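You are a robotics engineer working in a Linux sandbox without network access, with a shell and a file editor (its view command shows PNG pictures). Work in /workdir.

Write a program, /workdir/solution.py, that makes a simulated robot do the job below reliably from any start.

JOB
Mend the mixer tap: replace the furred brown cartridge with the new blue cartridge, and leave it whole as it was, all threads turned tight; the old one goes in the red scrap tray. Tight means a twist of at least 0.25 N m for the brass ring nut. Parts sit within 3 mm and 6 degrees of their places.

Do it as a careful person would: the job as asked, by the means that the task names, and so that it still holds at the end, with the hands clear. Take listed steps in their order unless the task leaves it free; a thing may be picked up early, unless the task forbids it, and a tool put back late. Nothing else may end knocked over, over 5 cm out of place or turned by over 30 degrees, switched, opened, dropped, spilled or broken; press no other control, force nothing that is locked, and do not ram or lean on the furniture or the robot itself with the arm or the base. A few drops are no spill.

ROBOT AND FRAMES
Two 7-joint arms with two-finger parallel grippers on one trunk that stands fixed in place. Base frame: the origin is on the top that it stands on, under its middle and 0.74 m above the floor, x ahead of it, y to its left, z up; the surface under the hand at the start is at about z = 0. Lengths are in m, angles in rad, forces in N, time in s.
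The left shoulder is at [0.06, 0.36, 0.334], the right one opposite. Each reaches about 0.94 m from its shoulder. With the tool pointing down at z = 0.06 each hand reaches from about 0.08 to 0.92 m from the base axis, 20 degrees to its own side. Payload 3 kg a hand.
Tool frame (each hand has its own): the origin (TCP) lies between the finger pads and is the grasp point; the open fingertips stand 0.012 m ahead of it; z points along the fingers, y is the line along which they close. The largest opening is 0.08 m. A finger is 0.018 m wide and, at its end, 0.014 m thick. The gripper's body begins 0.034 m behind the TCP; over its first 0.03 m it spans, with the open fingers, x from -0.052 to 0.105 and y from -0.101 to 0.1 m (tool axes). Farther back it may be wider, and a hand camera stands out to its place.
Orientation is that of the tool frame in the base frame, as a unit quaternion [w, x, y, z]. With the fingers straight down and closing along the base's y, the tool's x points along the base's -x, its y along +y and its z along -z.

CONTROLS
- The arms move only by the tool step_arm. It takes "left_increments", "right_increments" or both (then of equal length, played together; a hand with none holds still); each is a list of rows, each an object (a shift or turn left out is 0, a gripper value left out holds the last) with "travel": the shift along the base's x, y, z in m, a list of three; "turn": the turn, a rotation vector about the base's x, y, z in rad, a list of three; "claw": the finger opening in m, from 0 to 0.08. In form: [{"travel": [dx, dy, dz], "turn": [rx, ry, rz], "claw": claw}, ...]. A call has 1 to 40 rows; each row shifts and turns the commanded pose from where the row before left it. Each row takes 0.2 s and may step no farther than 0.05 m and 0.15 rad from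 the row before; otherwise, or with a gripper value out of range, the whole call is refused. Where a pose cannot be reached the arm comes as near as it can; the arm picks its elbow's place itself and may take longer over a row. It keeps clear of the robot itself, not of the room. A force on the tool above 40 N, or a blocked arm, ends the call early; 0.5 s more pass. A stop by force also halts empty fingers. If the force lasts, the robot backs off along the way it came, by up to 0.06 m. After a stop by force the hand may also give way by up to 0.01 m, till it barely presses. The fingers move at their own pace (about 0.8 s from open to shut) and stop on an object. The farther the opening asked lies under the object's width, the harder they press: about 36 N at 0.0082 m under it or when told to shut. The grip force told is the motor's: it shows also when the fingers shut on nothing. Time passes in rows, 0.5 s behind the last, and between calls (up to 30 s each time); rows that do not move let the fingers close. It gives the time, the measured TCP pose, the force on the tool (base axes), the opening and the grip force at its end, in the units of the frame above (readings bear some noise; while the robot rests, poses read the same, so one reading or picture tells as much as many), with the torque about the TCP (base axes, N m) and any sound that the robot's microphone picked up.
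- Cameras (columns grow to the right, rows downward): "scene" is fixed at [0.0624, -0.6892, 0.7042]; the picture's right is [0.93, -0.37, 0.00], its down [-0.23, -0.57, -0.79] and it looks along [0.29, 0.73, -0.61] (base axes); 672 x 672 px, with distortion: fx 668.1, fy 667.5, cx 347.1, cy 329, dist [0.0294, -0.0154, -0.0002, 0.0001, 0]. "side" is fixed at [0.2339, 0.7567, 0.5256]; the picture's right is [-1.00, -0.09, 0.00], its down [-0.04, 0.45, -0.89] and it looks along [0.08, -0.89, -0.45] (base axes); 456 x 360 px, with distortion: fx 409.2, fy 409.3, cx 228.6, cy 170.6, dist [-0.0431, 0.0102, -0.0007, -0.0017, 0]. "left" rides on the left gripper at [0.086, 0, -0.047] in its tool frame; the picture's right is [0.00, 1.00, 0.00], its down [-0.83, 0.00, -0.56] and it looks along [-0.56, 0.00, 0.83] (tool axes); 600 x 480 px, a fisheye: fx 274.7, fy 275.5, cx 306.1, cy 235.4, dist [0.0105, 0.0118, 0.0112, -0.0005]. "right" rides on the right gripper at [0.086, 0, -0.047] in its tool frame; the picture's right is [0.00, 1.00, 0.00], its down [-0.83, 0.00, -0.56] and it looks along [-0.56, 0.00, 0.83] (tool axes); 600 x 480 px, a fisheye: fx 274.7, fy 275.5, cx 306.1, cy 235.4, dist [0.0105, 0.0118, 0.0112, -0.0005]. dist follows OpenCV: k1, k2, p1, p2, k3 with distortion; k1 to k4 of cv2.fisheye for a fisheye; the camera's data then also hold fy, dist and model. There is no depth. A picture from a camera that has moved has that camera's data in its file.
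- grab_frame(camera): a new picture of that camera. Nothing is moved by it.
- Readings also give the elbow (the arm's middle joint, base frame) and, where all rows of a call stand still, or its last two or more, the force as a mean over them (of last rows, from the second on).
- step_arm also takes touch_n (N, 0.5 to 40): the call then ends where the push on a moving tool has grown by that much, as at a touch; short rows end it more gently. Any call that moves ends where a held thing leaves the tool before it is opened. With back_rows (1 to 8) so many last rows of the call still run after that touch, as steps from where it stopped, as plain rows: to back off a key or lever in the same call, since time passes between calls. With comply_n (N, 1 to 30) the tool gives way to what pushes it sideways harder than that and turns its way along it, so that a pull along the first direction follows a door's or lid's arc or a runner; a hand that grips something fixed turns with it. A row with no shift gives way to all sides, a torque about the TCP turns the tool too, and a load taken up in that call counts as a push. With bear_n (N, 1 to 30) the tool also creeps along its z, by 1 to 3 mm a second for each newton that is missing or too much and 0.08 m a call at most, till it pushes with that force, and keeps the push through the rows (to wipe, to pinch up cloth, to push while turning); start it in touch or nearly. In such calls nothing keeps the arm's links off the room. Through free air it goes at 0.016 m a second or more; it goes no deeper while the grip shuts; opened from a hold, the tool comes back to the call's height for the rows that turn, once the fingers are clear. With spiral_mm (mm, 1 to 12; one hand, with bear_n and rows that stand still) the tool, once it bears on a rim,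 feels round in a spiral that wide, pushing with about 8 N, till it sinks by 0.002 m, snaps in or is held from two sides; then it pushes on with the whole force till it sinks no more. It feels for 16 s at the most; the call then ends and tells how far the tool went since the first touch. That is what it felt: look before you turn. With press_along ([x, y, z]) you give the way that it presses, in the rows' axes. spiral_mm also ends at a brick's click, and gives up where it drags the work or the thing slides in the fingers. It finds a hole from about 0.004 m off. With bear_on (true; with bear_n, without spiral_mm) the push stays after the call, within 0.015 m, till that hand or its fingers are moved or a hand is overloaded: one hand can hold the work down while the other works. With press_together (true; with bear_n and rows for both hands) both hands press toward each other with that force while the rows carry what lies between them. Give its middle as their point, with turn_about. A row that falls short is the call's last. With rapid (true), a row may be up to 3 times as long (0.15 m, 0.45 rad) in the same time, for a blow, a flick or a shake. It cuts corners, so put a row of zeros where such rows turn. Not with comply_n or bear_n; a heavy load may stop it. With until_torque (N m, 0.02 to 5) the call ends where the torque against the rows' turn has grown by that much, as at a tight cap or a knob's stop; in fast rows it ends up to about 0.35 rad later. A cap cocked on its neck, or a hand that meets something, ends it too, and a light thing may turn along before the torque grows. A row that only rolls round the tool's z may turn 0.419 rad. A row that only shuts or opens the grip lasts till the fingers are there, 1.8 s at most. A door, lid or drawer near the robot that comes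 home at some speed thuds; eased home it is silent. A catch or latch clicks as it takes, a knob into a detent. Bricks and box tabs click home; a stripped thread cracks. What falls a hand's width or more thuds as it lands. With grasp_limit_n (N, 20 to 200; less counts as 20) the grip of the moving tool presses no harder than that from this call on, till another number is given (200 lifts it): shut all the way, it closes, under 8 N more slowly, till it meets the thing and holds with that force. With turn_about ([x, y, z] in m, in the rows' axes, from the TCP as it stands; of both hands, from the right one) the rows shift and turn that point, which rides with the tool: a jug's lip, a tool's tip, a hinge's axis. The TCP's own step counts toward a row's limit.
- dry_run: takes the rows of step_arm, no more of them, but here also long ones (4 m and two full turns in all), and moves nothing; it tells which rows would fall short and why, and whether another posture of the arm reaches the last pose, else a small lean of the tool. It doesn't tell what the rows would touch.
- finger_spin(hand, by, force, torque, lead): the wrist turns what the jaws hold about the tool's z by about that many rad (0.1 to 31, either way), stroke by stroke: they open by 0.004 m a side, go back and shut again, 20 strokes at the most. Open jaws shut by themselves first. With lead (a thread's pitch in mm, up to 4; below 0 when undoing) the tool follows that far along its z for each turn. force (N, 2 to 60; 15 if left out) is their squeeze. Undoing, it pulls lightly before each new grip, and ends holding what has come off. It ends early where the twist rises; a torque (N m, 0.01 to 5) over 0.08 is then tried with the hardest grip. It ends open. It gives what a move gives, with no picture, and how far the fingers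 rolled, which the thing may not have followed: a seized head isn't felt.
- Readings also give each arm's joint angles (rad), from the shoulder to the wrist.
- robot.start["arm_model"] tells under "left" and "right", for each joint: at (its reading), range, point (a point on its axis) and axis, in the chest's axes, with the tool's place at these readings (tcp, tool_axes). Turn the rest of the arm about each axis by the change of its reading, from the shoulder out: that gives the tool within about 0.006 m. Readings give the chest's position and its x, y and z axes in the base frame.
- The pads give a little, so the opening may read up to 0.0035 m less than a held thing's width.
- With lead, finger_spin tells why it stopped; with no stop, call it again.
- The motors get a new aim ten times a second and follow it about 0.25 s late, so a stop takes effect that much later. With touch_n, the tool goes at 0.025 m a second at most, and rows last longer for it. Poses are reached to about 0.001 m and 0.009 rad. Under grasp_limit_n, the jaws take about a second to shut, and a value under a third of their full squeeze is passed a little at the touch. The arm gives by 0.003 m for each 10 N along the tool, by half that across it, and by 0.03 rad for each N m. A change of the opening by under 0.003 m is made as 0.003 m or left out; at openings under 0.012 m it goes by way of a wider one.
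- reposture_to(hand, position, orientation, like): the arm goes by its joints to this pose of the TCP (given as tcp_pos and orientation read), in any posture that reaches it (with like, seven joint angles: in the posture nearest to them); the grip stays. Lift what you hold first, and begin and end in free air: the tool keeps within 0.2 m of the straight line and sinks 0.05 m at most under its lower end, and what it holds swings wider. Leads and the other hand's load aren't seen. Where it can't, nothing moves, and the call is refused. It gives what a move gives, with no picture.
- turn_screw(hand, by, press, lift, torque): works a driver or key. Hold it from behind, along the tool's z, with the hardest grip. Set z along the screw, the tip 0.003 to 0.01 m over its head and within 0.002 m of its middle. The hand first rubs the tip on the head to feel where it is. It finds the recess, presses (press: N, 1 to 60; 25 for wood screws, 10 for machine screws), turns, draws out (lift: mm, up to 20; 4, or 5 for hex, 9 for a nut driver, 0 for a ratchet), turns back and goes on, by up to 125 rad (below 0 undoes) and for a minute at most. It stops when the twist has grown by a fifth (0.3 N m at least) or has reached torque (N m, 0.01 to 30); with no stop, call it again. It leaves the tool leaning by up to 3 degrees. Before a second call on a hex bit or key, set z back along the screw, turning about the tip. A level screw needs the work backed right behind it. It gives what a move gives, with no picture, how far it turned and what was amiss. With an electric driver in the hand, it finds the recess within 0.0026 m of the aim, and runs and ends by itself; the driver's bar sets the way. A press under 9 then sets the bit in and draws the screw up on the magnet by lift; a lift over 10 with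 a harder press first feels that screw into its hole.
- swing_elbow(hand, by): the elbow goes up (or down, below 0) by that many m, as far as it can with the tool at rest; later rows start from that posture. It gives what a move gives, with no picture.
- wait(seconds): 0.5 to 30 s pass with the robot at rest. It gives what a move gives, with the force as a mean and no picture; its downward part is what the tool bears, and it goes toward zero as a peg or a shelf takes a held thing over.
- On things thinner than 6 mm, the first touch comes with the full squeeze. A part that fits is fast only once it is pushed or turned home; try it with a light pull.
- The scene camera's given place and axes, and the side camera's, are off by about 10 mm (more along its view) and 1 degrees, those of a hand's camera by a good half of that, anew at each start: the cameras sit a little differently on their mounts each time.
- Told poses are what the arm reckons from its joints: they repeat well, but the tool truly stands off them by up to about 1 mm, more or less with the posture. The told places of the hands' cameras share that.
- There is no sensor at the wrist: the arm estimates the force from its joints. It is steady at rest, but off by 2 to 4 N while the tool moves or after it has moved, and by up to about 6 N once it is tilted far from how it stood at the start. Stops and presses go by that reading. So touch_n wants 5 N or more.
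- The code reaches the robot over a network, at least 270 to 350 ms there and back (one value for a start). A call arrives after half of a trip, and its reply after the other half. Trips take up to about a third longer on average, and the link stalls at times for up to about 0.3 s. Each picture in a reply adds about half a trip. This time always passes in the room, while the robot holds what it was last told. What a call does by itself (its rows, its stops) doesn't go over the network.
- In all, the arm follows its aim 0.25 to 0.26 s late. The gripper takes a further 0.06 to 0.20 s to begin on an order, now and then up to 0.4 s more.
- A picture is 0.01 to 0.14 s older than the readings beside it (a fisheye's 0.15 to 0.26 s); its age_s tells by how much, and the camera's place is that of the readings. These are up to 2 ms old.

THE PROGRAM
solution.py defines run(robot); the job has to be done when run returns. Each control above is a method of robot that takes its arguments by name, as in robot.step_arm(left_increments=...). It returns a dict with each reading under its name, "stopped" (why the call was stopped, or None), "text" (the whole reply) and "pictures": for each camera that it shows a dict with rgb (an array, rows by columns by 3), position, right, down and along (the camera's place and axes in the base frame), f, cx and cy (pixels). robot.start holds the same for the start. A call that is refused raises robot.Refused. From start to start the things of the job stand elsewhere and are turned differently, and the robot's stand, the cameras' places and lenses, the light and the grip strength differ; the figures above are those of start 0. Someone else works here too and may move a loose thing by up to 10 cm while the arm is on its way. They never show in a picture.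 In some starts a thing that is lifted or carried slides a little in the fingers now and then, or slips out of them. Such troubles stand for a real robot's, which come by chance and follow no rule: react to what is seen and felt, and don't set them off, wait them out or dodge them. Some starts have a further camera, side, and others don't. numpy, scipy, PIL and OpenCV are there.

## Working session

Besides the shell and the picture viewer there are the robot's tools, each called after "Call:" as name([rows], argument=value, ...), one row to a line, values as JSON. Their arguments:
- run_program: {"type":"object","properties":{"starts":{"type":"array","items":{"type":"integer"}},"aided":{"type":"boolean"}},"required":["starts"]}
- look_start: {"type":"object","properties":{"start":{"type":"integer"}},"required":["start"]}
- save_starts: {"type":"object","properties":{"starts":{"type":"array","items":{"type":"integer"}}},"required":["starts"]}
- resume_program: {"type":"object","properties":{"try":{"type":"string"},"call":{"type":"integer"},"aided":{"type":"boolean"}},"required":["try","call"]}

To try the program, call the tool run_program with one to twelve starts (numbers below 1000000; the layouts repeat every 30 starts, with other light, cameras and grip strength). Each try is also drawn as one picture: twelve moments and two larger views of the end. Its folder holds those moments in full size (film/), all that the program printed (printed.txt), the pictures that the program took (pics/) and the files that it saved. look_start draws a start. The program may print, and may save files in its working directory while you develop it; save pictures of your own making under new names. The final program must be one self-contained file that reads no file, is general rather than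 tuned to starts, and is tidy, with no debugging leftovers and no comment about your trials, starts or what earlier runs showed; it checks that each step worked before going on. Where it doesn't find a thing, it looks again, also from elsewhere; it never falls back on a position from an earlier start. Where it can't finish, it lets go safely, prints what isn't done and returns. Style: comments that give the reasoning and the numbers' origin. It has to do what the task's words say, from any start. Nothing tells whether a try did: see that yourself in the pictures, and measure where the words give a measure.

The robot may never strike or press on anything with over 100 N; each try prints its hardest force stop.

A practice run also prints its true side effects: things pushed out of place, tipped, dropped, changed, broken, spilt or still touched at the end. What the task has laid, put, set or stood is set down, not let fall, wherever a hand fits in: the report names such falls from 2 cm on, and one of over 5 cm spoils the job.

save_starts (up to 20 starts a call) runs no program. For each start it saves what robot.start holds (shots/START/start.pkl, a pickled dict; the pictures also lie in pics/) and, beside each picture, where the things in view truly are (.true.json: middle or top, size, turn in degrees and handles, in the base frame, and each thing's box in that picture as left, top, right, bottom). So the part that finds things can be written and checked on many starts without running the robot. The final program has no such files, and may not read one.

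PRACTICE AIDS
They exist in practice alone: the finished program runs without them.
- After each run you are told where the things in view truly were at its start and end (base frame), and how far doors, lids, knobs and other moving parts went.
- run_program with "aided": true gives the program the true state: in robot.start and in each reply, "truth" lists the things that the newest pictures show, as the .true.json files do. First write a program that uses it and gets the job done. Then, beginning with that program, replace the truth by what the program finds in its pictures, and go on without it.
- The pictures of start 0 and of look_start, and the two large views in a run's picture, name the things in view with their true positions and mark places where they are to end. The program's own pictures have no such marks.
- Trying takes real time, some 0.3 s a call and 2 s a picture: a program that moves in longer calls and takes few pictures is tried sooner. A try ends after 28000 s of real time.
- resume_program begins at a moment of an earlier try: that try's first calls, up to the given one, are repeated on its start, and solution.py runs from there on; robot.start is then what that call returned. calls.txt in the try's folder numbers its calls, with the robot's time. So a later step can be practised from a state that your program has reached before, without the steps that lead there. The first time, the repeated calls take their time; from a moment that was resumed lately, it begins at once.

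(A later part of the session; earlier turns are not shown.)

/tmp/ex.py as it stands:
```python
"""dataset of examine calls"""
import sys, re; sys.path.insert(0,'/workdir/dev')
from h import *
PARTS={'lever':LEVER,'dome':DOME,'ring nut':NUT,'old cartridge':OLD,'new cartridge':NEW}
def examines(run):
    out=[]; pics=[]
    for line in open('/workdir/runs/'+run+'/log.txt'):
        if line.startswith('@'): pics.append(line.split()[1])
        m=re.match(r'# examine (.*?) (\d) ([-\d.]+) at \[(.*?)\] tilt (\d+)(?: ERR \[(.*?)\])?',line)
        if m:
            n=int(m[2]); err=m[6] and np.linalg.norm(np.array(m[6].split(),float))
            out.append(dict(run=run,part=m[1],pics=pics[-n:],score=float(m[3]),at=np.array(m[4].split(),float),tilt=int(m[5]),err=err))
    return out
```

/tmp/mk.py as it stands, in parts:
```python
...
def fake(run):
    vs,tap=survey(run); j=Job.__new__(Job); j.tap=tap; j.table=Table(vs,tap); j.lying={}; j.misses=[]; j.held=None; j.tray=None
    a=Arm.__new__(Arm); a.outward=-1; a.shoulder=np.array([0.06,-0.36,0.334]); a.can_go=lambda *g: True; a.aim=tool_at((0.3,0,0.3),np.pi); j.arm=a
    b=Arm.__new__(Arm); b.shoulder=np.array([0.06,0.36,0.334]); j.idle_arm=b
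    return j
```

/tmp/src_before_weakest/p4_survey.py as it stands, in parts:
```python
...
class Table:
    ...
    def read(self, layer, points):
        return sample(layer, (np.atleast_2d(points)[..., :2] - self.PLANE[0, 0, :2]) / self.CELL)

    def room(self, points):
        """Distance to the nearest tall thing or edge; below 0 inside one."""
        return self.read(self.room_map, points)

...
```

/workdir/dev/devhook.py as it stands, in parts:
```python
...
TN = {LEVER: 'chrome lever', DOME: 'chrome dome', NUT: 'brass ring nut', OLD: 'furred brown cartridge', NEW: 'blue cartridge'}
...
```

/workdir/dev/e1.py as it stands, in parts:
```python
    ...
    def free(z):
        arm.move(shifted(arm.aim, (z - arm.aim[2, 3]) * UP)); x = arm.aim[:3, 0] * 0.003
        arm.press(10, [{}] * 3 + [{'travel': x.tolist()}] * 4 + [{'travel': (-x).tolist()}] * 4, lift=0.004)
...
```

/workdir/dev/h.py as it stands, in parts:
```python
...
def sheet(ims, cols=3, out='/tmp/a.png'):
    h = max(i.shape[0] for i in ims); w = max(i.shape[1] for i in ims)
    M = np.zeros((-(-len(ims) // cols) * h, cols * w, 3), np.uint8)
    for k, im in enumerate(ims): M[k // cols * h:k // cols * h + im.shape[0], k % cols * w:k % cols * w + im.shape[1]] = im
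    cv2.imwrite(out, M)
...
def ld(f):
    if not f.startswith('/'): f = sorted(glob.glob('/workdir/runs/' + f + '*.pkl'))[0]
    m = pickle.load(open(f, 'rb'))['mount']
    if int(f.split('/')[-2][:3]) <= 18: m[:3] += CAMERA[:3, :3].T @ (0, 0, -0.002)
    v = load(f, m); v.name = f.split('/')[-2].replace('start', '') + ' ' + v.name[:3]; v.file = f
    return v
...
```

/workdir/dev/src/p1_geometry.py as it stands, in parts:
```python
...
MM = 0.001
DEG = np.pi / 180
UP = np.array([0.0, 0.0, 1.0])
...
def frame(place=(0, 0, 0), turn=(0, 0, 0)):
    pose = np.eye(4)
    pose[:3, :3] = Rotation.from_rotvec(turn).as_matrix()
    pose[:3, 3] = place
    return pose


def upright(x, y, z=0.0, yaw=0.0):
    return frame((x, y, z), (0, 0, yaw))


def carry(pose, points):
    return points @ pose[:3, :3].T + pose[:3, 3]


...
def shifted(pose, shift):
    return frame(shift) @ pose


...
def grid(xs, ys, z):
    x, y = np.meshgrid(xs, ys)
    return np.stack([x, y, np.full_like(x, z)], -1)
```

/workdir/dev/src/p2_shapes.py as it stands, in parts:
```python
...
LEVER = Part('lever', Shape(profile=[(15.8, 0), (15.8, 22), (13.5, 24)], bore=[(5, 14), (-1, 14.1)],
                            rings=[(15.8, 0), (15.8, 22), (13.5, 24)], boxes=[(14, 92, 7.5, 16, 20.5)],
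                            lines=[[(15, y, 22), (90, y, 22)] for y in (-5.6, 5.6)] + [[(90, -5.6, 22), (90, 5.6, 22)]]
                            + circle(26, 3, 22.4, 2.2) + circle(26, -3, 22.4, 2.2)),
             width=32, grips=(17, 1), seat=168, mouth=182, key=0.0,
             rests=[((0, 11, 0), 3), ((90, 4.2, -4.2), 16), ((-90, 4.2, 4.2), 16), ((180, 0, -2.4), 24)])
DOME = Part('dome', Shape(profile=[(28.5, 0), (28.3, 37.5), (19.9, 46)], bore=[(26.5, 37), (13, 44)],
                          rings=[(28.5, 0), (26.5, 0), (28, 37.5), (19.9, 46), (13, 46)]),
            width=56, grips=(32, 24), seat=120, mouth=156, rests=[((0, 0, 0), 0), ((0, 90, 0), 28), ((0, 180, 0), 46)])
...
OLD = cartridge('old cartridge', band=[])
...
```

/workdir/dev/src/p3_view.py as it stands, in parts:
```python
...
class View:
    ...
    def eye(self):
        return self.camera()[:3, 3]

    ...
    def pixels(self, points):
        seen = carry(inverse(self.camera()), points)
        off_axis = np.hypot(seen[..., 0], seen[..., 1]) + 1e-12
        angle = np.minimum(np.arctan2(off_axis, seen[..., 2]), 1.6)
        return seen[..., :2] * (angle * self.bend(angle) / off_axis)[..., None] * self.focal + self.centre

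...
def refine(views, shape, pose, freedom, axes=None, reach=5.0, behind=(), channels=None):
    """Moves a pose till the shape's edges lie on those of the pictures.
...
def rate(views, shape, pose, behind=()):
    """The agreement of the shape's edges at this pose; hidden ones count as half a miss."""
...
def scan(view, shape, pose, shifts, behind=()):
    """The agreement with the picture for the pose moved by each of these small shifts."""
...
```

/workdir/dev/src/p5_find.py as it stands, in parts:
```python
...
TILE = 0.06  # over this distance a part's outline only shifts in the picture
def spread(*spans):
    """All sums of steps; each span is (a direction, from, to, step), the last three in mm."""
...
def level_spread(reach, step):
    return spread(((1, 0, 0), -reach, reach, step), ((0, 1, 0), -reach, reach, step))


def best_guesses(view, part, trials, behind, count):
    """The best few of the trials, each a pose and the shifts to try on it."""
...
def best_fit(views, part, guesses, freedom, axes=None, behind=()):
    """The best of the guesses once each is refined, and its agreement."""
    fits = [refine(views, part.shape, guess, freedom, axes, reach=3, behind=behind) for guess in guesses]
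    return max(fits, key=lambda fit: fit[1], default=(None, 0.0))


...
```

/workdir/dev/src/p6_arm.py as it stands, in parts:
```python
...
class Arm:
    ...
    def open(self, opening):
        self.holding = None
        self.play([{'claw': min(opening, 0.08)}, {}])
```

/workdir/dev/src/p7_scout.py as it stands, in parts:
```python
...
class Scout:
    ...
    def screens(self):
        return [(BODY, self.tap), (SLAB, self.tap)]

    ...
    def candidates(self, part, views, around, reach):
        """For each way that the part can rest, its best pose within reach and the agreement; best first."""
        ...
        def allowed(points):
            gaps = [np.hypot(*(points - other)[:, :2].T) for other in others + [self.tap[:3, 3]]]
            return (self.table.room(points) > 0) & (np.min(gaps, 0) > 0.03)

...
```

```bash
cd /workdir/runs; for d in 028_start60 027_start43 027_start48; do echo == $d; grep "^@\|^#" $d/log.txt | sed -n '/TROUBLE/,$p' | head -16 | sed 's/np.float64//g; s/array//g' | cut -c1-210; done
```

```text
== 028_start60
# TROUBLE the part slipped out of the fingers
@ 023_search-look_over_oldcartridge
@ 024_examine-look_round_oldcartridge
@ 025_examine-look_round_oldcartridge
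@ 026_examine-look_round_oldcartridge
@ 027_examine-look_round_oldcartridge
# examine old cartridge 4 0.05 at [0.273 0.029 0.146] tilt 16 ERR [-18.3   8.2 -11.7] dyaw -51.8 truetilt 80
@ 028_search-look_over_oldcartridge
# candidates old cartridge [((0.06), ([0.27 , 0.067, 0.066])), ((0.08), ([0.251, 0.046, 0.051]))]
@ 029_search-look_over_oldcartridge
# candidates old cartridge [((0.17), ([0.23 , 0.033, 0.068])), ((0.12), ([ 0.287, -0.044,  0.05 ]))]
@ 030_examine-look_round_oldcartridge
@ 031_examine-look_round_oldcartridge
@ 032_examine-look_round_oldcartridge
@ 033_examine-look_round_oldcartridge
# candidates old cartridge [((0.04), ([0.223, 0.016, 0.067])), ((0.05), ([0.209, 0.027, 0.047]))]
== 027_start43
# TROUBLE injected
@ 014_search-look_over_lever
@ 015_examine-look_round_lever
@ 016_examine-look_round_lever
@ 017_examine-look_round_lever
@ 018_examine-look_round_lever
# examine lever 4 0.35 at [0.346 0.016 0.181] tilt 1 ERR [-0.2  0.4  0.1] dyaw -0.3 truetilt 0
# cheapest 0.04 tilt 0
# grasp 0.032 skew 1
@ 019_fetch-pick_up_lever
# see lever 0.4 at [0.345 0.017 0.181] tilt 1 ERR [-0.9  0.6  0.1] dyaw -0.3 truetilt 0
# cheapest 1.3 tilt -4
# placing [ 0.47 -0.16  0.  ] lean 4
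@ 020_park-set_down_lever
# held lever 0.29 at [ 0.434 -0.15   0.045] tilt 4 ERR [ 1.4  0.  -1.1] dyaw 0.3 truetilt 4
@ 021_park-set_down_lever
== 027_start48
# TROUBLE injected
@ 013_search-look_over_lever
@ 014_examine-look_round_lever
@ 015_examine-look_round_lever
@ 016_examine-look_round_lever
@ 017_examine-look_round_lever
# examine lever 4 0.03 at [ 0.23  -0.003  0.187] tilt 14 ERR [-140.1  -40.   157.8] dyaw -118.8 truetilt 159
@ 018_search-look_over_lever
# candidates lever [((0.1), ([0.331, 0.03 , 0.007])), ((0.14), ([0.3  , 0.006, 0.043])), ((0.13), ([ 0.316, -0.032,  0.044])), ((0.16), ([0.443, 0.011, 0.012]))]
@ 019_examine-look_round_lever
@ 020_examine-look_round_lever
# candidates lever [((0.08), ([0.441, 0.009, 0.006])), ((0.1), ([0.457, 0.011, 0.014])), ((0.06), ([0.445, 0.029, 0.012])), ((0.06), ([ 0.475, -0.005,  0.017]))]
# examine lever 2 0.1 at [0.457 0.011 0.014] tilt 98 ERR [ 86.7 -26.1 -15.3] dyaw -25.3 truetilt 159
@ 021_examine-look_round_lever
@ 022_examine-look_round_lever
@ 023_examine-look_round_lever
```

```bash
cd /workdir/runs; grep "^@\|^#" 027_start43/log.txt | sed -n '/DROP dome/,$p' | head -10 | cut -c1-170; cd /workdir/dev; python - <<'EOF'
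from h import *
import glob
ims=[]
def cr(v,c,r=110,S=380):
    p=v.pixels(np.array([c]))[0]; k=S/(2*r); M=np.array([[k,0,S/2-k*p[0]],[0,k,S/2-k*p[1]]])
    im=cv2.warpAffine(np.clip(v.rgb*min(2.5,110/v.rgb.mean()),0,255).astype(np.uint8)[:,:,::-1],M,(S,S),flags=cv2.INTER_CUBIC); cv2.putText(im,v.name,(3,14),0,0.5,(0,255,255),1); return im
for k in (24,25,26,27): ims.append(cr(ld('028_start60/%03d'%k),(0.291,0.021,0.157)))
fs=[f for f in sorted(glob.glob('/workdir/runs/027_start43/*examine*dome.pkl'))][:4]
for f in fs: ims.append(cr(ld(f),(0.366,0.027,0.169)))
for k in (18,19,20,14): ims.append(cr(ld('027_start48/%03d'%k),(0.37,0.037,0.029)))
sheet(ims,4)
EOF
```

```text
# DROP dome
# TROUBLE injected
@ 023_search-look_over_dome
@ 024_examine-look_round_dome
@ 025_examine-look_round_dome
@ 026_examine-look_round_dome
@ 027_examine-look_round_dome
# examine dome 4 0.08 at [0.372 0.037 0.149] tilt 9 ERR [  5.5  10.  -20.4]  truetilt 36
@ 028_search-look_over_dome
# candidates dome [(np.float64(0.15), array([ 0.455, -0.01 ,  0.024])), (np.float64(0.19), array([0.426, 0.007, 0.059])), (np.float64(0.19), array([ 0.416, -0.003,  0.057
```

View /tmp/a.png

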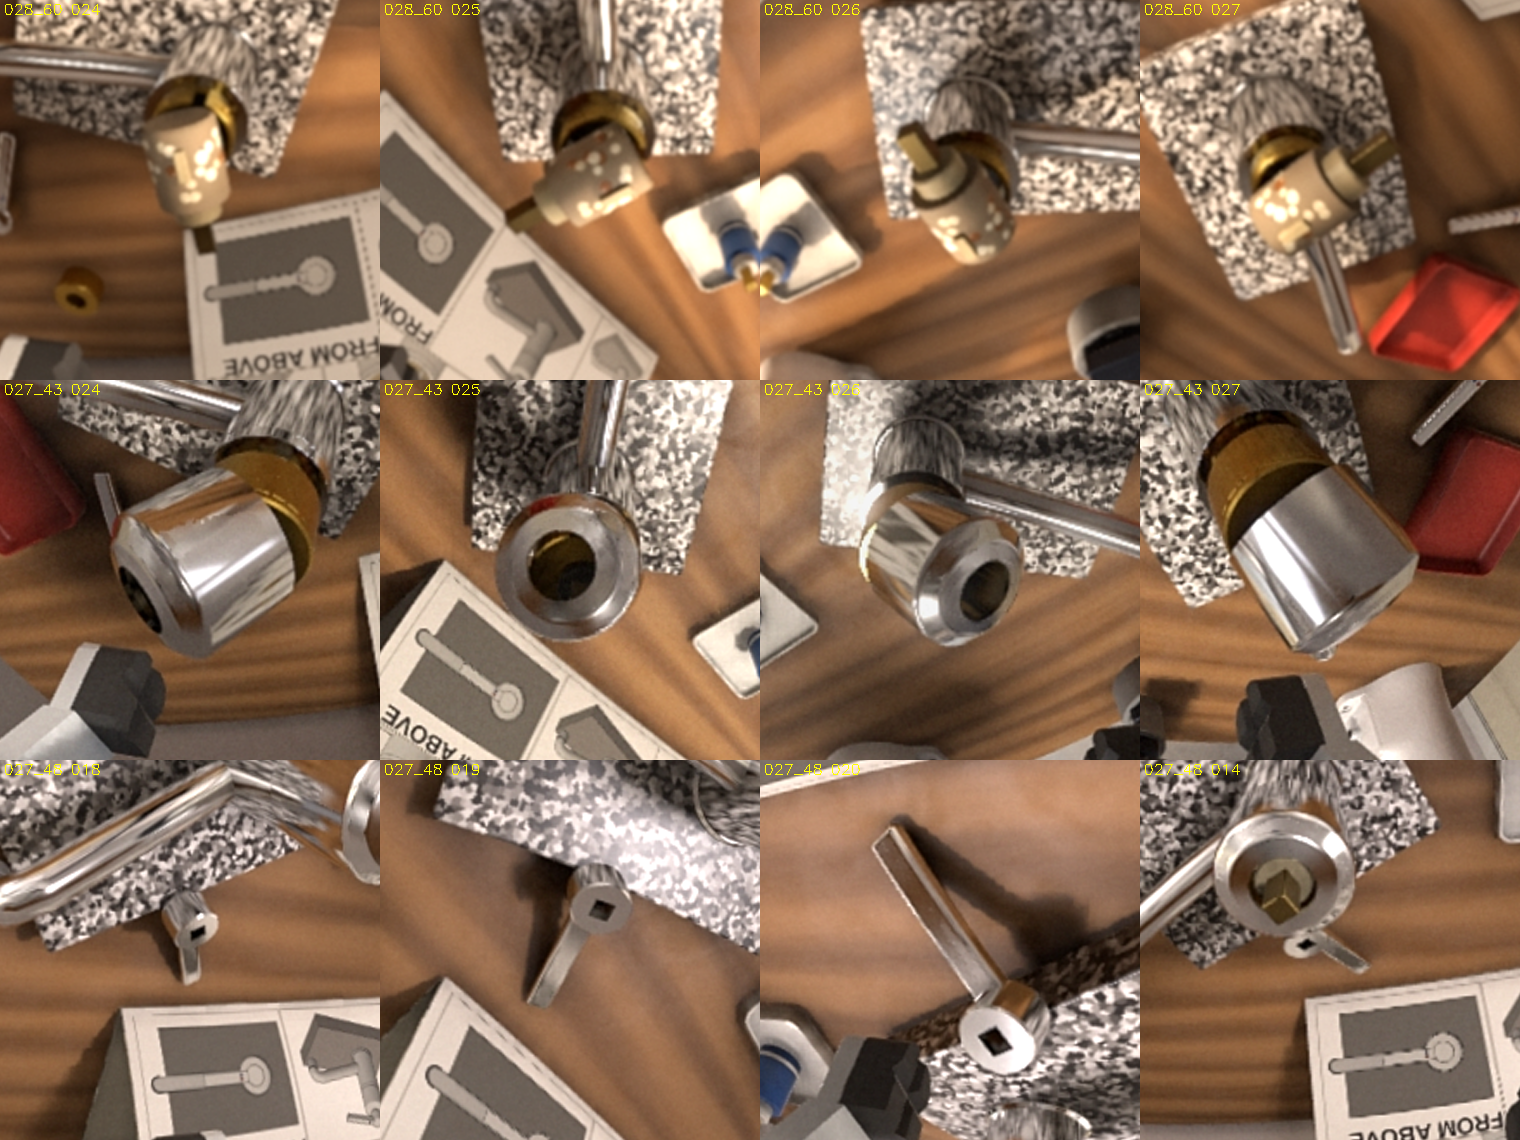

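```bash
cd /workdir/dev; cat /tmp/mk.py; cat src/p4_survey.py | sed -n 100,191p; nproc
```

```text
exec(open('/tmp/ex.py').read())
sys.path.insert(0,'/tmp')
src=open('/tmp/map1.py').read().split("if __name__")[0].split('from h import *')[1]; exec(src)
def log(*a,**k): pass
def fake(run):
    vs,tap=survey(run); j=Job.__new__(Job); j.tap=tap; j.table=Table(vs,tap); j.lying={}; j.misses=[]; j.held=None; j.tray=None
    a=Arm.__new__(Arm); a.outward=-1; a.shoulder=np.array([0.06,-0.36,0.334]); a.can_go=lambda *g: True; a.aim=tool_at((0.3,0,0.3),np.pi); j.arm=a
    b=Arm.__new__(Arm); b.shoulder=np.array([0.06,0.36,0.334]); j.idle_arm=b
    return j
    """The tap's pose in this view from its remembered pattern; None unless it is within 2 cm."""
    for reach in (50, 6):
        known, seen = match_speckles(pattern, speckle_map(view, tap), reach)
        if len(known) < 12:
            return None
        result = least_squares(lambda p: (carry(upright(p[0], p[1], 0, p[2]), known) - seen)[:, :2].ravel() / MM,
                               [*np.median(seen - known, 0)[:2], 0.0], loss='cauchy', f_scale=0.5, x_scale=0.01)
        tap = tap @ upright(*result.x[:2], 0, result.x[2])
    return tap if (abs(result.fun.reshape(-1, 2)).max(1) < 0.7).sum() >= 12 else None


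# --------------------------------------------------------------------------------------------
# The table top
# --------------------------------------------------------------------------------------------

class Table:
    """A map of the bare wood, and of what stands tall: the leaflet, the wall, all that wasn't seen."""

    CELL = 5 * MM
    PLANE = grid(np.arange(-0.05, 0.9, CELL), np.arange(-0.85, 0.75, CELL), 0.0)

    def __init__(self, views, tap):
        seen = [sample(view.tints, view.pixels(self.PLANE)) for view in views]
        shown = [sample(view.clear, view.pixels(self.PLANE)) > 0.99 for view in views]
        in_tap = carry(inverse(tap), self.PLANE) + 0.01 * UP
        near = np.hypot(in_tap[..., 0], in_tap[..., 1]) < 0.35
        # The colours of stone and wood in this light; wood is the browner half of all round the tap.
        self.grey = np.median(np.vstack([t[s & SLAB.contains(in_tap)] for t, s in zip(seen, shown)]), 0)
        around = np.vstack([t[s & near] for t, s in zip(seen, shown)])
        self.wood = np.median(around[around.sum(1) > np.median(around.sum(1))], 0)
        # What one view loses behind a thing or in a glare, another shows.
        bare = np.any([self.is_wood(t) & s for t, s in zip(seen, shown)], 0).astype(np.uint8)
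        bare = cv2.morphologyEx(bare, cv2.MORPH_OPEN, np.ones((3, 3)))
        bare &= np.isin(*self.patches(bare, 0.02))
        self.free_map = self.distances(bare)
        # The leaflet hides up to half of the wall's foot.
        self.wall = np.percentile((self.PLANE[..., 0] * bare).max(1)[bare.any(1)], 75)
        tall = ((bare == 0) & ~SLAB.contains(in_tap, 0.02)).astype(np.uint8)
        tall = cv2.morphologyEx(tall, cv2.MORPH_OPEN, np.ones((7, 7)))
        tall = np.isin(*self.patches(tall, 0.045)).astype(np.uint8)  # the trays are smaller than that
        for x, y, radius in ((0.03, 0.36, 0.09), (0.03, -0.36, 0.09), (0.02, 0.0, 0.05)):  # the robot's feet and mast
            tall[np.hypot(self.PLANE[..., 0] - x, self.PLANE[..., 1] - y) < radius] = 1
        self.room_map = self.distances(1 - tall)

    def distances(self, mask):
        """Each cell's distance to the mask's border; below 0 outside the mask."""
        return (cv2.distanceTransform(mask, cv2.DIST_L2, 5) - cv2.distanceTransform(1 - mask, cv2.DIST_L2, 5)) * self.CELL

    def patches(self, mask, area):
        """The mask's labelled patches, and the labels of those with at least that area."""
        _, labels, stats, _ = cv2.connectedComponentsWithStats(mask, connectivity=4)
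        return labels, 1 + np.flatnonzero(stats[1:, cv2.CC_STAT_AREA] * self.CELL ** 2 > area)

    def is_wood(self, tint):
        return ((tint.sum(-1) > 0.55 * self.grey.sum() + 0.45 * self.wood.sum())
                & (abs((tint - self.wood) @ (1, -1)) < 0.25))

    def read(self, layer, points):
        return sample(layer, (np.atleast_2d(points)[..., :2] - self.PLANE[0, 0, :2]) / self.CELL)

    def room(self, points):
        """Distance to the nearest tall thing or edge; below 0 inside one."""
        return self.read(self.room_map, points)

    def free(self, points):
        """Distance to the nearest spot that is not bare wood; below 0 in a tray or on the slab."""
        return self.read(self.free_map, points)

    def gap(self, points):
        """The least distance of these points from the wall and from what else stands tall."""
        # The leaflet is 0.27 m high and leans back by 20 degrees, which leaves room above its foot.
        room = np.maximum(self.room(points), self.room(points - points[:, 2:] * (0.3, 0, 0)))
        return min(self.wall - points[:, 0].max(), room[points[:, 2] < 0.28].min(initial=1))

    def mark_taken(self, spot):
        self.free_map = np.minimum(self.free_map, np.hypot(*(self.PLANE - spot)[..., :2].T).T).astype(np.float32)

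    def red_tray(self, view):
        """The middle of the scrap tray (0.13 m square), or None unless nearly all of it shows."""
        plane = self.PLANE + 0.02 * UP  # its outline is mostly that of its rim
        pixels = view.pixels(plane)
        red = (sample(view.tints, pixels) - self.wood) @ (1, -1) > 0.45
        red = (red & (sample(view.clear, pixels) > 0.99)).astype(np.uint8)
        labels, large = self.patches(red, 0.006)
        for label in large:
            cells = np.argwhere(labels == label)[:, ::-1].astype(np.float32)
            middle, sides, _ = cv2.minAreaRect(cells)
            if 0.115 < min(sides) * self.CELL and max(sides) * self.CELL < 0.16:
                return self.PLANE[0, 0] + np.array([*middle, 0]) * self.CELL
        return None


2
```

```bash
cd /workdir/dev; cat > /tmp/t1.py <<'EOF'
import time
exec(open('/tmp/mk.py').read())
def leans(part):
    out=[]
    for rest in part.rests:
        for pitch in (-36,-24,-12,12,24,36):
            p=frame(turn=(0,pitch*DEG,0))@rest; out.append(shifted(p,-carry(p,part.points)[:,2].min()*UP))
    return out
def tumbled(part,tap):
    shifts=level_spread(24,2)
    for lean in part.rests+leans(part):
        for yaw in np.arange(0,360,5 if part is LEVER else 10)*DEG:
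            pose=upright(0,0,0,yaw)@lean
            for z in np.arange(0.145,0.2,0.01):
                yield shifted(pose,tap[:3,3]+z*UP-carry(pose,part.middle)),shifts
def ranged(views,view,part,pose,behind):
    ray=carry(pose,part.middle)-view.eye(); shifts=spread((ray/np.linalg.norm(ray),-14,14,1))
    s=sum(scan(o,part.shape,pose,shifts,behind) for o in views)
    return shifted(pose,shifts[s.argmax()])
for run,part,ks in (('028_start60',OLD,range(24,28)),('027_start43',DOME,range(24,28))):
    j=fake(run); views=[ld('%s/%03d'%(run,k)) for k in ks]; tr=list(tumbled(part,j.tap)); T=views[0].truth[TN[part]]
    for v in views:
        t=time.time(); gs=best_guesses(v,part,tr,j.screens(),4); dt=time.time()-t
        for g in gs:
            r=ranged(views,v,part,g,j.screens())
            p,a=refine(views,part.shape,r,(3*MM,)*3+(0.08,)*3,reach=3,behind=j.screens())
            print(run,v.name,'%.0fs'%dt,'single %.2f'%rate([v],part.shape,g,j.screens()),((carry(g,part.middle)-T['centre'])*1000).round(),'ranged',((carry(r,part.middle)-T['centre'])*1000).round(),'fit %.2f'%a,((carry(p,part.middle)-T['centre'])*1000).round(),'tilt %.0f'%(np.arccos(p[2,2])/DEG),T['tilt'])
EOF
python /tmp/t1.py
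```

```text
028_start60 028_60 024 10s single 0.16 [-0. -1. -2.] ranged [ 1. -1. -4.] fit 0.26 [ 1.  1. -1.] tilt 81 80
028_start60 028_60 024 10s single 0.15 [  8.  -3. -12.] ranged [ 2. -0. -4.] fit 0.09 [ 2. -0. -4.] tilt 127 80
028_start60 028_60 024 10s single 0.11 [  8.  -1. -12.] ranged [ 3.  1. -5.] fit 0.08 [ 3. -0. -4.] tilt 128 80
028_start60 028_60 024 10s single 0.25 [ 2. -1. -2.] ranged [ 2. -1. -3.] fit 0.09 [ 2. -1. -3.] tilt 124 80
028_start60 028_60 025 10s single 0.24 [ 2.  3. -2.] ranged [ 1.  2. -0.] fit 0.29 [ 1.  1. -1.] tilt 81 80
028_start60 028_60 025 10s single 0.14 [  6.   7. -12.] ranged [ 1.  1. -1.] fit 0.29 [ 1.  1. -1.] tilt 81 80
028_start60 028_60 025 10s single 0.06 [-30.  -1.  -2.] ranged [-29.   1.  -5.] fit 0.00 [-30.   2.  -9.] tilt 31 80
028_start60 028_60 025 10s single 0.27 [-2. -3.  8.] ranged [ 1.  2. -0.] fit 0.29 [ 1.  1. -1.] tilt 81 80
028_start60 028_60 026 11s single 0.28 [ -4.   5. -12.] ranged [ 1.  1. -1.] fit 0.29 [ 1.  1. -1.] tilt 81 80
028_start60 028_60 026 11s single 0.24 [ 2.  1. -2.] ranged [ 2.  1. -2.] fit 0.29 [ 1.  1. -1.] tilt 81 80
028_start60 028_60 026 11s single 0.25 [ -0.   5. -12.] ranged [ 4.  2. -3.] fit 0.26 [ 1.  1. -1.] tilt 80 80
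028_start60 028_60 026 11s single 0.21 [ 2.  1. -2.] ranged [ 1.  1. -3.] fit 0.29 [ 1.  1. -1.] tilt 81 80
028_start60 028_60 027 11s single 0.27 [ 2.  1. -2.] ranged [ 2.  1. -2.] fit 0.29 [ 1.  1. -1.] tilt 81 80
028_start60 028_60 027 11s single 0.21 [ -0.  -5. -12.] ranged [ 2.  1. -2.] fit 0.29 [ 1.  1. -1.] tilt 81 80
028_start60 028_60 027 11s single 0.26 [-0.  1. -2.] ranged [-0.  1. -2.] fit 0.29 [ 1.  1. -1.] tilt 81 80
028_start60 028_60 027 11s single 0.24 [ -2.  -5. -12.] ranged [-0.  1. -2.] fit 0.29 [ 1.  1. -1.] tilt 81 80
027_start43 027_43 024 19s single 0.21 [ 3. -0. -4.] ranged [ 1.  2. -1.] fit 0.30 [-0.  0. -1.] tilt 36 36
027_start43 027_43 024 19s single 0.21 [ 3. -0. -4.] ranged [ 1.  2. -1.] fit 0.30 [-0.  0. -1.] tilt 36 36
027_start43 027_43 024 19s single 0.23 [ 1.  8. -4.] ranged [ 3.  5. -7.] fit 0.23 [ 2.  3. -7.] tilt 146 36
027_start43 027_43 024 19s single 0.19 [ 3. -0. -4.] ranged [ 1.  1. -2.] fit 0.29 [-0.  0. -1.] tilt 36 36
027_start43 027_43 025 21s single 0.19 [ 1. -0. -4.] ranged [-0. -1. -2.] fit 0.29 [-0.  0. -1.] tilt 36 36
027_start43 027_43 025 21s single 0.18 [ 1. -0. -4.] ranged [-0. -1. -2.] fit 0.29 [-0.  0. -1.] tilt 36 36
027_start43 027_43 025 21s single 0.28 [  9.  10. -24.] ranged [  6.   7. -19.] fit 0.07 [  7.   5. -17.] tilt 159 36
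027_start43 027_43 025 21s single 0.28 [  9.  10. -24.] ranged [  6.   7. -19.] fit 0.07 [  7.   5. -17.] tilt 160 36
027_start43 027_43 026 20s single 0.32 [-1.  2. -4.] ranged [ 0.  1. -2.] fit 0.29 [-0.  0. -1.] tilt 36 36
027_start43 027_43 026 20s single 0.31 [-1.  2. -4.] ranged [ 0.  1. -2.] fit 0.29 [-0.  0. -1.] tilt 36 36
027_start43 027_43 026 20s single 0.25 [-3.  2. -4.] ranged [-1.  0. -1.] fit 0.30 [-0.  0. -1.] tilt 36 36
027_start43 027_43 026 20s single 0.28 [ 5.  2. -4.] ranged [ 3.  3. -7.] fit 0.23 [ 2.  3. -7.] tilt 146 36
027_start43 027_43 027 20s single 0.18 [ -3.  -2. -14.] ranged [ 2.  5. -6.] fit 0.23 [ 2.  3. -7.] tilt 146 36
027_start43 027_43 027 20s single 0.18 [ -3.  -2. -14.] ranged [ 2.  5. -6.] fit 0.23 [ 2.  3. -7.] tilt 146 36
027_start43 027_43 027 20s single 0.12 [ -9.  -2. -14.] ranged [-3.  6. -5.] fit 0.10 [-1.  5. -5.] tilt 82 36
027_start43 027_43 027 20s single 0.21 [ -1.  -6. -14.] ranged [ 5.  2. -5.] fit 0.12 [ 6.  2. -4.] tilt 89 36
```

```bash
cd /workdir/dev; cat > /tmp/t2.py <<'EOF'
import time
exec(open('/tmp/t1.py').read().split("for run,part")[0])
def rt(part, rest, around, reach, tap, allowed):
    shifts = level_spread(TILE / MM / 2, 2)
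    tiles = np.arange(-round(reach / TILE), round(reach / TILE) + 1) * TILE
    for tile in grid(around[0] + tiles, around[1] + tiles, 0).reshape(-1, 3):
        where = allowed(tile + shifts)
        for yaw in np.arange(0, 360, 5)*DEG if where.any() else ():
            pose = upright(0, 0, 0, yaw) @ rest
            yield frame(tile - carry(pose, part.middle) * (1, 1, 0)) @ pose, shifts[where]
run='027_start48'; part=LEVER; j=fake(run); v=ld(run+'/018'); T=v.truth[TN[part]]; print(T, v.tool[:3,3])
t=time.time(); j.candidates(part,[v],v.tool[:3,3],0.12); print('plain',time.time()-t)
al=lambda p:(j.table.room(p)>0)&(abs(j.table.free(p))<0.04)
for k,lean in enumerate(leans(part)):
    t=time.time()
    gs=best_guesses(v,part,rt(part,lean,v.tool[:3,3],0.12,j.tap,al),j.screens(),3)
    p,a=best_fit([v],part,gs,(3*MM,3*MM,2*MM,0.03,0.03,0.05),behind=j.screens())
    print(k,'%.0fs fit %.2f'%(time.time()-t,a),((carry(p,part.middle)-T['centre'])*1000).round(),'tilt %.0f'%(np.arccos(p[2,2])/DEG))
EOF
python /tmp/t2.py
```

```text
{'name': 'chrome lever', 'centre': [0.37, 0.037, 0.029], 'size': [0.108, 0.032, 0.024], 'yaw': 31.0, 'tilt': 159, 'foot_top_z': [-0.002, 0.06]} [ 0.2995 -0.1374  0.2497]
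  # candidates lever [(np.float64(0.19), array([0.434, 0.007, 0.008])), (np.float64(0.1), array([ 0.176, -0.008,  0.042])), (np.float64(0.06), array([ 0.273, -0.11 ,  0.042])), (np.float64(0.12), array([0.361, 0.002, 0.009]))]
plain 48.290900468826294
0 7s fit 0.08 [-37. -30.   2.] tilt 24
1 7s fit 0.07 [-52. -62.  -4.] tilt 14
2 6s fit 0.00 [ -52. -112.  -16.] tilt 1
3 7s fit 0.00 [ -41. -106.  -12.] tilt 23
4 7s fit 0.05 [-56. -46.  -4.] tilt 37
5 7s fit 0.12 [-54. -54.   6.] tilt 49
6 6s fit 0.10 [-48. -34.   6.] tilt 93
7 6s fit 0.06 [-62. -72.  -0.] tilt 92
8 5s fit 0.00 [ -31. -111.   -9.] tilt 90
9 5s fit 0.06 [-66. -33.  -8.] tilt 88
10 6s fit 0.10 [-59. -46.   2.] tilt 90
11 6s fit 0.07 [-79. -54.  12.] tilt 90
12 6s fit 0.05 [-78. -72.   7.] tilt 90
13 6s fit 0.00 [ -41. -100.   -1.] tilt 90
14 6s fit 0.05 [-107. -102.  -10.] tilt 91
15 6s fit 0.00 [-37. -98.  -6.] tilt 90
16 6s fit 0.06 [-55. -52.   1.] tilt 88
17 7s fit 0.08 [ -63. -128.   12.] tilt 92
18 5s fit 0.01 [-63. -93.   7.] tilt 147
19 4s fit 0.01 [-56. -88.   2.] tilt 158
20 4s fit 0.02 [ -41. -108.   -8.] tilt 170
21 4s fit 0.03 [-113.  -53.   -6.] tilt 167
22 4s fit 0.13 [-27. -40.   2.] tilt 155
23 5s fit 0.11 [-60. -53.  11.] tilt 143
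```

```bash
cd /workdir/dev; sed -i 's/rt(part,lean,v.tool\[:3,3\]/rt(part,lean,np.array([0.35,-0.05,0])/; s/^t=time.time(); j.cand.*//' /tmp/t2.py; python /tmp/t2.py; grep -n "DROP" -A8 ../runs/027_start48/log.txt | cut -c1-150
```

```text
{'name': 'chrome lever', 'centre': [0.37, 0.037, 0.029], 'size': [0.108, 0.032, 0.024], 'yaw': 31.0, 'tilt': 159, 'foot_top_z': [-0.002, 0.06]} [ 0.2995 -0.1374  0.2497]
0 5s fit 0.05 [-100. -108.    5.] tilt 26
1 5s fit 0.11 [-27. -21.  -6.] tilt 12
2 4s fit 0.08 [-14. -10. -17.] tilt 0
3 5s fit 0.03 [ -46. -124.  -10.] tilt 21
4 5s fit 0.02 [ -42. -122.    1.] tilt 34
5 5s fit 0.04 [-74. -49.   8.] tilt 47
6 5s fit 0.07 [-90. -65.   7.] tilt 90
7 5s fit 0.14 [-65.   7.  -1.] tilt 90
8 4s fit 0.01 [-47. -97.  -9.] tilt 90
9 4s fit 0.14 [-62. -20.  -5.] tilt 91
10 5s fit 0.11 [-59.  -3.  -0.] tilt 94
11 5s fit 0.01 [-65. -15.   8.] tilt 92
12 5s fit -0.01 [-162. -110.    7.] tilt 95
13 4s fit 0.00 [-43. -93.  -1.] tilt 90
14 4s fit 0.06 [-95.  62.  -8.] tilt 90
15 4s fit 0.11 [-19. -31.  -7.] tilt 85
16 4s fit 0.06 [-87. -75.   4.] tilt 91
17 4s fit 0.05 [-62. -10.  10.] tilt 88
18 4s fit 0.10 [ -46. -126.   10.] tilt 145
19 4s fit 0.09 [-57.   2.   2.] tilt 157
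20 3s fit 0.13 [-55.  -3.  -4.] tilt 168
21 3s fit 0.04 [-125.  -59.   -7.] tilt 166
22 4s fit 0.00 [ -22. -120.    2.] tilt 155
23 4s fit 0.04 [-76. -91.   9.] tilt 143
58:# DROP lever
59-# TROUBLE injected
60-[102.0] r p=[ 0.3358 -0.0829  0.2497] yaw=-117.5 lean=[ 0.1 -0.1] F=[-1.   2.4 -0.9] Tz=-0.06 w=0.0798 g=0 j7=-0.43 
61-[104.6] r p=[0.236  0.0277 0.2498] yaw=179.9 lean=[ 0.2 -0.3] F=[-0.6  3.5 -2.1] Tz=-0.05 w=0.0798 g=0 j7=0.94 
62-@ 013_search-look_over_lever
63-[106.5] r p=[0.2361 0.0276 0.2497] yaw=-180.0 lean=[ 0.2 -0.3] F=[-0.5  3.5 -2.1] Tz=-0.04 w=0.0798 g=0 j7=0.93 
64-[107.9] r p=[0.2282 0.0422 0.2801] yaw=171.5 lean=[ 0.1 -0. ] F=[-1.1  3.5 -1.1] Tz=0.12 w=0.0798 g=0 j7=1.09 
65-@ 014_examine-look_round_lever
66-[109.7] r p=[0.2281 0.0422 0.28  ] yaw=171.6 lean=[ 0.1 -0. ] F=[-1.   3.6 -1. ] Tz=0.12 w=0.0798 g=0 j7=1.09 
```

```bash
cd /workdir/dev; cat > /tmp/t3.py <<'EOF'
exec(open('/tmp/t2.py').read().split("run='027")[0])
run='027_start48'; part=LEVER; j=fake(run)
c=np.array([0.37,0.037,0.029]); print('free',j.table.free(c),'room',j.table.room(c))
for f in sorted(glob.glob('/workdir/runs/%s/*look_over_lever.pkl'%run)):
    v=ld(f); d=c-v.eye()
    if np.linalg.norm(d)>0.36: continue
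    best=[]
    for k,lean in list(enumerate(part.rests+leans(part))):
        gs=best_guesses(v,part,rt(part,lean,c+(0.01,-0.01,0),0.0,j.tap,lambda p:j.table.room(p)>0),j.screens(),3)
        p,a=best_fit([v],part,gs,(3*MM,3*MM,2*MM,0.03,0.03,0.05),behind=j.screens())
        best.append((round(a,2),k,((carry(p,part.middle)-c)*1000).round(),round(np.arccos(p[2,2])/DEG)))
    print(v.name,v.eye().round(2),'dist %.2f'%np.linalg.norm(d),sorted(best,key=lambda b:-b[0])[:4], [b[:3] for b in best[:4]])
EOF
python /tmp/t3.py | sed 's/np.float64//g; s/array//g'
```

```text
free [0.0472] room [0.075]
027_48 013 [0.16 0.02 0.29] dist 0.34 [((0.2), 7, ([ -1.,   3., -12.]), 23), ((0.18), 14, ([-15.,  14.,   2.]), 92), ((0.17), 25, ([ 0.,  4., -8.]), 166), ((0.16), 15, ([ 29., -22.,  12.]), 93)] [((0.12), 0, ([ 12.,   9., -19.])), ((0.08), 1, ([ -7.,  14., -17.])), ((0.12), 2, ([ 39.,  10., -19.])), ((0.13), 3, ([ 10.,  -9., -19.]))]
027_48 018 [ 0.22 -0.14  0.29] dist 0.35 [((0.31), 25, ([ 5.,  7., -9.]), 161), ((0.3), 26, ([-3., -1.,  1.]), 156), ((0.22), 14, ([-7., -5.,  5.]), 95), ((0.21), 27, ([ 0., -0., 12.]), 144)] [((0.17), 0, ([ -1.,   5., -24.])), ((0.11), 1, ([ -8., -21., -18.])), ((0.08), 2, ([ -6., -21., -18.])), ((0.14), 3, ([ 16.,  14., -18.]))]
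027_48 025 [ 0.27 -0.09  0.29] dist 0.31 [((0.42), 25, ([ 3.,  4., -8.]), 161), ((0.33), 26, ([-1., -1.,  3.]), 159), ((0.28), 7, ([ 5.,  2., -6.]), 19), ((0.28), 27, ([ 4.,  1., 12.]), 147)] [((0.21), 0, ([ 14.,   9., -18.])), ((0.06), 1, ([-10., -24., -17.])), ((-0.01), 2, ([ -7., -26., -16.])), ((0.17), 3, ([ 16.,  13., -17.]))]
027_48 039 [0.27 0.09 0.29] dist 0.28 [((0.33), 25, ([  4.,  -2., -10.]), 162), ((0.28), 7, ([  1.,  -3., -13.]), 27), ((0.26), 3, ([ 11.,  -0., -18.]), 179), ((0.26), 8, ([-4.,  0.,  1.]), 31)] [((0.18), 0, ([  8.,   1., -20.])), ((0.18), 1, ([  7.,   1., -18.])), ((0.11), 2, ([ 11.,  -2., -19.])), ((0.26), 3, ([ 11.,  -0., -18.]))]
027_48 052 [ 0.43 -0.09  0.29] dist 0.30 [((0.21), 3, ([  8.,  -9., -23.]), 171), ((0.16), 0, ([  9., -12., -26.]), 18), ((0.16), 24, ([-7., -8., -8.]), 170), ((0.16), 25, ([21., 12., -9.]), 164)] [((0.16), 0, ([  9., -12., -26.])), ((0.12), 1, ([ -8.,   5., -18.])), ((0.13), 2, ([ 22.,   9., -15.])), ((0.21), 3, ([  8.,  -9., -23.]))]
027_48 057 [ 0.44 -0.09  0.29] dist 0.30 [((0.19), 25, ([22., 11., -8.]), 165), ((0.17), 3, ([ 24.,  17., -16.]), 176), ((0.16), 0, ([  9., -14., -24.]), 16), ((0.16), 12, ([-7., -5., -9.]), 92)] [((0.16), 0, ([  9., -14., -24.])), ((0.09), 1, ([ -8.,   6., -19.])), ((0.12), 2, ([ 22.,   9., -15.])), ((0.17), 3, ([ 24.,  17., -16.]))]
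027_48 078 [0.16 0.03 0.29] dist 0.34 [((0.19), 7, ([ -4.,   2., -11.]), 22), ((0.19), 13, ([ -7.,  13., -11.]), 94), ((0.18), 14, ([ 32., -20.,   5.]), 88), ((0.16), 4, ([-16.,   2.,   6.]), 25)] [((0.15), 0, ([ 10.,   8., -18.])), ((0.14), 1, ([-10.,  11., -18.])), ((0.11), 2, ([ -3., -17., -19.])), ((0.09), 3, ([  7., -17., -18.]))]
027_48 083 [ 0.22 -0.14  0.29] dist 0.35 [((0.33), 25, ([ 5.,  7., -9.]), 161), ((0.28), 26, ([-5., -3.,  2.]), 156), ((0.21), 14, ([-5., -4., -0.]), 101), ((0.2), 0, ([ -1.,   5., -24.]), 15)] [((0.2), 0, ([ -1.,   5., -24.])), ((0.08), 1, ([ -8., -21., -19.])), ((0.06), 2, ([ -2., -33., -17.])), ((0.15), 3, ([ 17.,  14., -19.]))]
027_48 091 [ 0.27 -0.09  0.29] dist 0.31 [((0.43), 25, ([ 3.,  4., -8.]), 161), ((0.34), 26, ([-2., -2.,  3.]), 158), ((0.22), 0, ([ 13.,   9., -18.]), 10), ((0.21), 14, ([  1., -12.,   3.]), 92)] [((0.22), 0, ([ 13.,   9., -18.])), ((0.05), 1, ([-10., -24., -17.])), ((-0.05), 2, ([ -8., -27., -15.])), ((0.19), 3, ([ 16.,  13., -18.]))]
027_48 105 [0.27 0.09 0.29] dist 0.28 [((0.38), 25, ([  4.,  -3., -10.]), 162), ((0.31), 26, ([-0., -1.,  1.]), 158), ((0.28), 3, ([ 11.,  -1., -17.]), 178), ((0.25), 8, ([-5.,  0.,  2.]), 31)] [((0.11), 0, ([  7.,   0., -19.])), ((0.2), 1, ([  8.,   1., -18.])), ((0.15), 2, ([ 11.,  -2., -18.])), ((0.28), 3, ([ 11.,  -1., -17.]))]
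027_48 116 [ 0.43 -0.09  0.29] dist 0.30 [((0.16), 11, ([-7., -9., -3.]), 92), ((0.16), 17, ([ -6., -11.,  -1.]), 93), ((0.14), 0, ([  9., -12., -27.]), 18), ((0.14), 7, ([ 11., -19., -11.]), 24)] [((0.14), 0, ([  9., -12., -27.])), ((0.13), 1, ([ -8.,   5., -19.])), ((0.13), 2, ([ 10., -17., -20.])), ((0.1), 3, ([ 24.,  16., -15.]))]
027_48 121 [ 0.44 -0.09  0.29] dist 0.30 [((0.17), 25, ([22., 12., -8.]), 165), ((0.16), 3, ([ 24.,  17., -17.]), 176), ((0.16), 6, ([ 24.,   9., -15.]), 3), ((0.16), 18, ([-6., -8., -8.]), 94)] [((0.11), 0, ([ 13., -11., -24.])), ((0.09), 1, ([ 22.,   7., -15.])), ((0.12), 2, ([ 23.,   6., -15.])), ((0.16), 3, ([ 24.,  17., -17.]))]
027_48 122 [ 0.45 -0.09  0.29] dist 0.30 [((0.19), 25, ([22., 13., -9.]), 166), ((0.17), 3, ([ 24.,  18., -17.]), 178), ((0.16), 6, ([ 24.,  10., -16.]), 2), ((0.16), 12, ([ -7.,  -3., -10.]), 94)] [((0.08), 0, ([ 22.,  14., -23.])), ((0.06), 1, ([ 32.,  21., -17.])), ((0.1), 2, ([ 26.,   5., -16.])), ((0.17), 3, ([ 24.,  18., -17.]))]
```

```bash
cd /workdir/runs; grep -n -B5 "TROUBLE" 028_start60/log.txt | sed 's/np.float64//g; s/array//g' | cut -c1-250 | sed -n 7,50p; cat 028_start60/printed.txt; grep -c dry_run 028_start60/calls.txt; grep -h TROUBLE 02[4-8]*/log.txt | sed 's/[0-9]\+/N/g' | sort | uniq -c | sort -rn
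```

```text
--
365-# candidates old cartridge [((0.13), ([ 0.304, -0.32 ,  0.035])), ((0.12), ([ 0.267, -0.383,  0.02 ]))]
366-[736.6] r p=[ 0.3303 -0.4702  0.3402] yaw=179.7 lean=[-0.1 -0.2] F=[ 0.9  0.3 -0.2] Tz=0.06 w=0.0799 g=0 j7=0.33 
367-[742.5] r p=[0.4099 0.3295 0.2509] yaw=-179.9 lean=[0.2 0.5] F=[-0.2  1.1 -0.2] Tz=-0.05 w=0.0799 g=0 j7=1.00 
368-@ 080_search-look_over_oldcartridge
369-# candidates old cartridge [((0.06), ([0.397, 0.356, 0.034])), ((0.16), ([0.61 , 0.59 , 0.016]))]
370:# TROUBLE there is no place to look from
--
567-# candidates old cartridge [((0.11), ([ 0.218, -0.347,  0.034])), ((0.11), ([ 0.307, -0.298,  0.018]))]
568-[1199.4] r p=[ 0.33   -0.4696  0.3399] yaw=179.9 lean=[-0.  -0.3] F=[-0.2  0.8 -0.1] Tz=-0.13 w=0.0799 g=0 j7=-0.03 
569-[1205.2] r p=[0.4101 0.3303 0.2506] yaw=179.9 lean=[ 0.1 -0.2] F=[0.4 0.1 1. ] Tz=0.07 w=0.0799 g=0 j7=1.20 
570-@ 134_search-look_over_oldcartridge
571-# candidates old cartridge [((0.1), ([0.397, 0.351, 0.033])), ((0.16), ([0.612, 0.592, 0.015]))]
572:# TROUBLE there is no place to look from
--
757-# candidates old cartridge [((0.1), ([ 0.219, -0.351,  0.034])), ((0.12), ([ 0.305, -0.299,  0.019]))]
758-[1632.0] r p=[ 0.3299 -0.4701  0.3403] yaw=-179.8 lean=[ 0.1 -0.2] F=[ 0.9  1.  -0.5] Tz=0.08 w=0.0799 g=0 j7=-1.00 
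759-[1638.3] r p=[0.4101 0.3302 0.2507] yaw=179.8 lean=[0.  0.3] F=[0.7 0.5 0.9] Tz=0.14 w=0.0799 g=0 j7=0.77 
760-@ 185_search-look_over_oldcartridge
761-# candidates old cartridge [((0.05), ([0.398, 0.355, 0.034])), ((0.15), ([0.61 , 0.591, 0.016]))]
762:# TROUBLE there is no place to look from
Setback: the part slipped out of the fingers.
Setback: there is no place to look from.
Setback: there is no place to look from.
Setback: there is no place to look from.
Giving up: picture cap. Not done: put the old cartridge in the red tray; fit the new cartridge; screw the ring nut tight; fit the dome; fit the lever; see that the old cartridge is still in the tray.
343
     23 # TROUBLE injected
     14 # TROUBLE a pose was out of reach
     13 # TROUBLE the lever is out of reach
     11 # TROUBLE the lever did not come down on the bare top
     10 # TROUBLE the fingers met something at the lever
      9 # TROUBLE the part slipped out of the fingers
      9 # TROUBLE the fingers shut to N mm, not to N mm
      8 # TROUBLE the dome is out of reach
      6 # TROUBLE the lever does not stand up
      5 # TROUBLE the lever is no longer where it was
      4 # TROUBLE the ring nut is no longer where it was
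      3 # TROUBLE there is no place to look from
      3 # TROUBLE the new cartridge does not stand up
      3 # TROUBLE the fingers met something at the ring nut
      1 # TROUBLE the hand met something on its way
      1 # TROUBLE the dome does not stand up
```

```bash
cd /workdir/runs; grep -c "TROUBLE a pose was out" 02[4-8]*/log.txt | grep -v ":0"; grep -c "TROUBLE the dome is out" 02[4-8]*/log.txt | grep -v ":0";  grep -c "TROUBLE the lever is out" 02[4-8]*/log.txt | grep -v ":0"; grep -c "TROUBLE the hand met" 02[4-8]*/log.txt | grep -v ":0"; grep -h -B2 "TROUBLE a pose was out" 027*/log.txt 028*/log.txt | cut -c1-330 | head -24
```

```text
024_start30/log.txt:6
024_start35/log.txt:6
027_start43/log.txt:1
027_start48/log.txt:1
025_start30/log.txt:7
027_start43/log.txt:1
025_start48/log.txt:7
027_start47/log.txt:6
027_start47/log.txt:1
[718.2] r p=[ 0.314  -0.2224  0.2504] yaw=129.9 lean=[0.  0.1] F=[ 0.7  0.1 -0.6] Tz=0.07 w=0.0800 g=0 j7=1.81 
[723.0] r p=[ 0.3453 -0.3044  0.2152] yaw=-90.2 lean=[0.2 0.1] F=[ 0.8 -0.5  0.2] Tz=0.24 w=0.0800 g=0 j7=-0.55 right hand out of reach, approached as far as the arm can: row 20 (row 20: the arm would meet the robot's body; short by 0.027 m and 0.0 rad)
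# TROUBLE a pose was out of reach
--
[947.1] r p=[0.3156 0.2572 0.25  ] yaw=-19.0 lean=[-0.  0.] F=[ 0.5  0.7 -2.6] Tz=0.02 w=0.0798 g=0 j7=-1.87 
[952.5] r p=[0.2272 0.1967 0.2279] yaw=167.5 lean=[-0.  -0.2] F=[ 0.1  2.7 -0.7] Tz=-0.03 w=0.0798 g=0 j7=1.02 right hand out of reach, approached as far as the arm can: row 23 (row 23: the arm would meet the other arm; short by 0.011 m and 0.0 rad)
# TROUBLE a pose was out of reach
```

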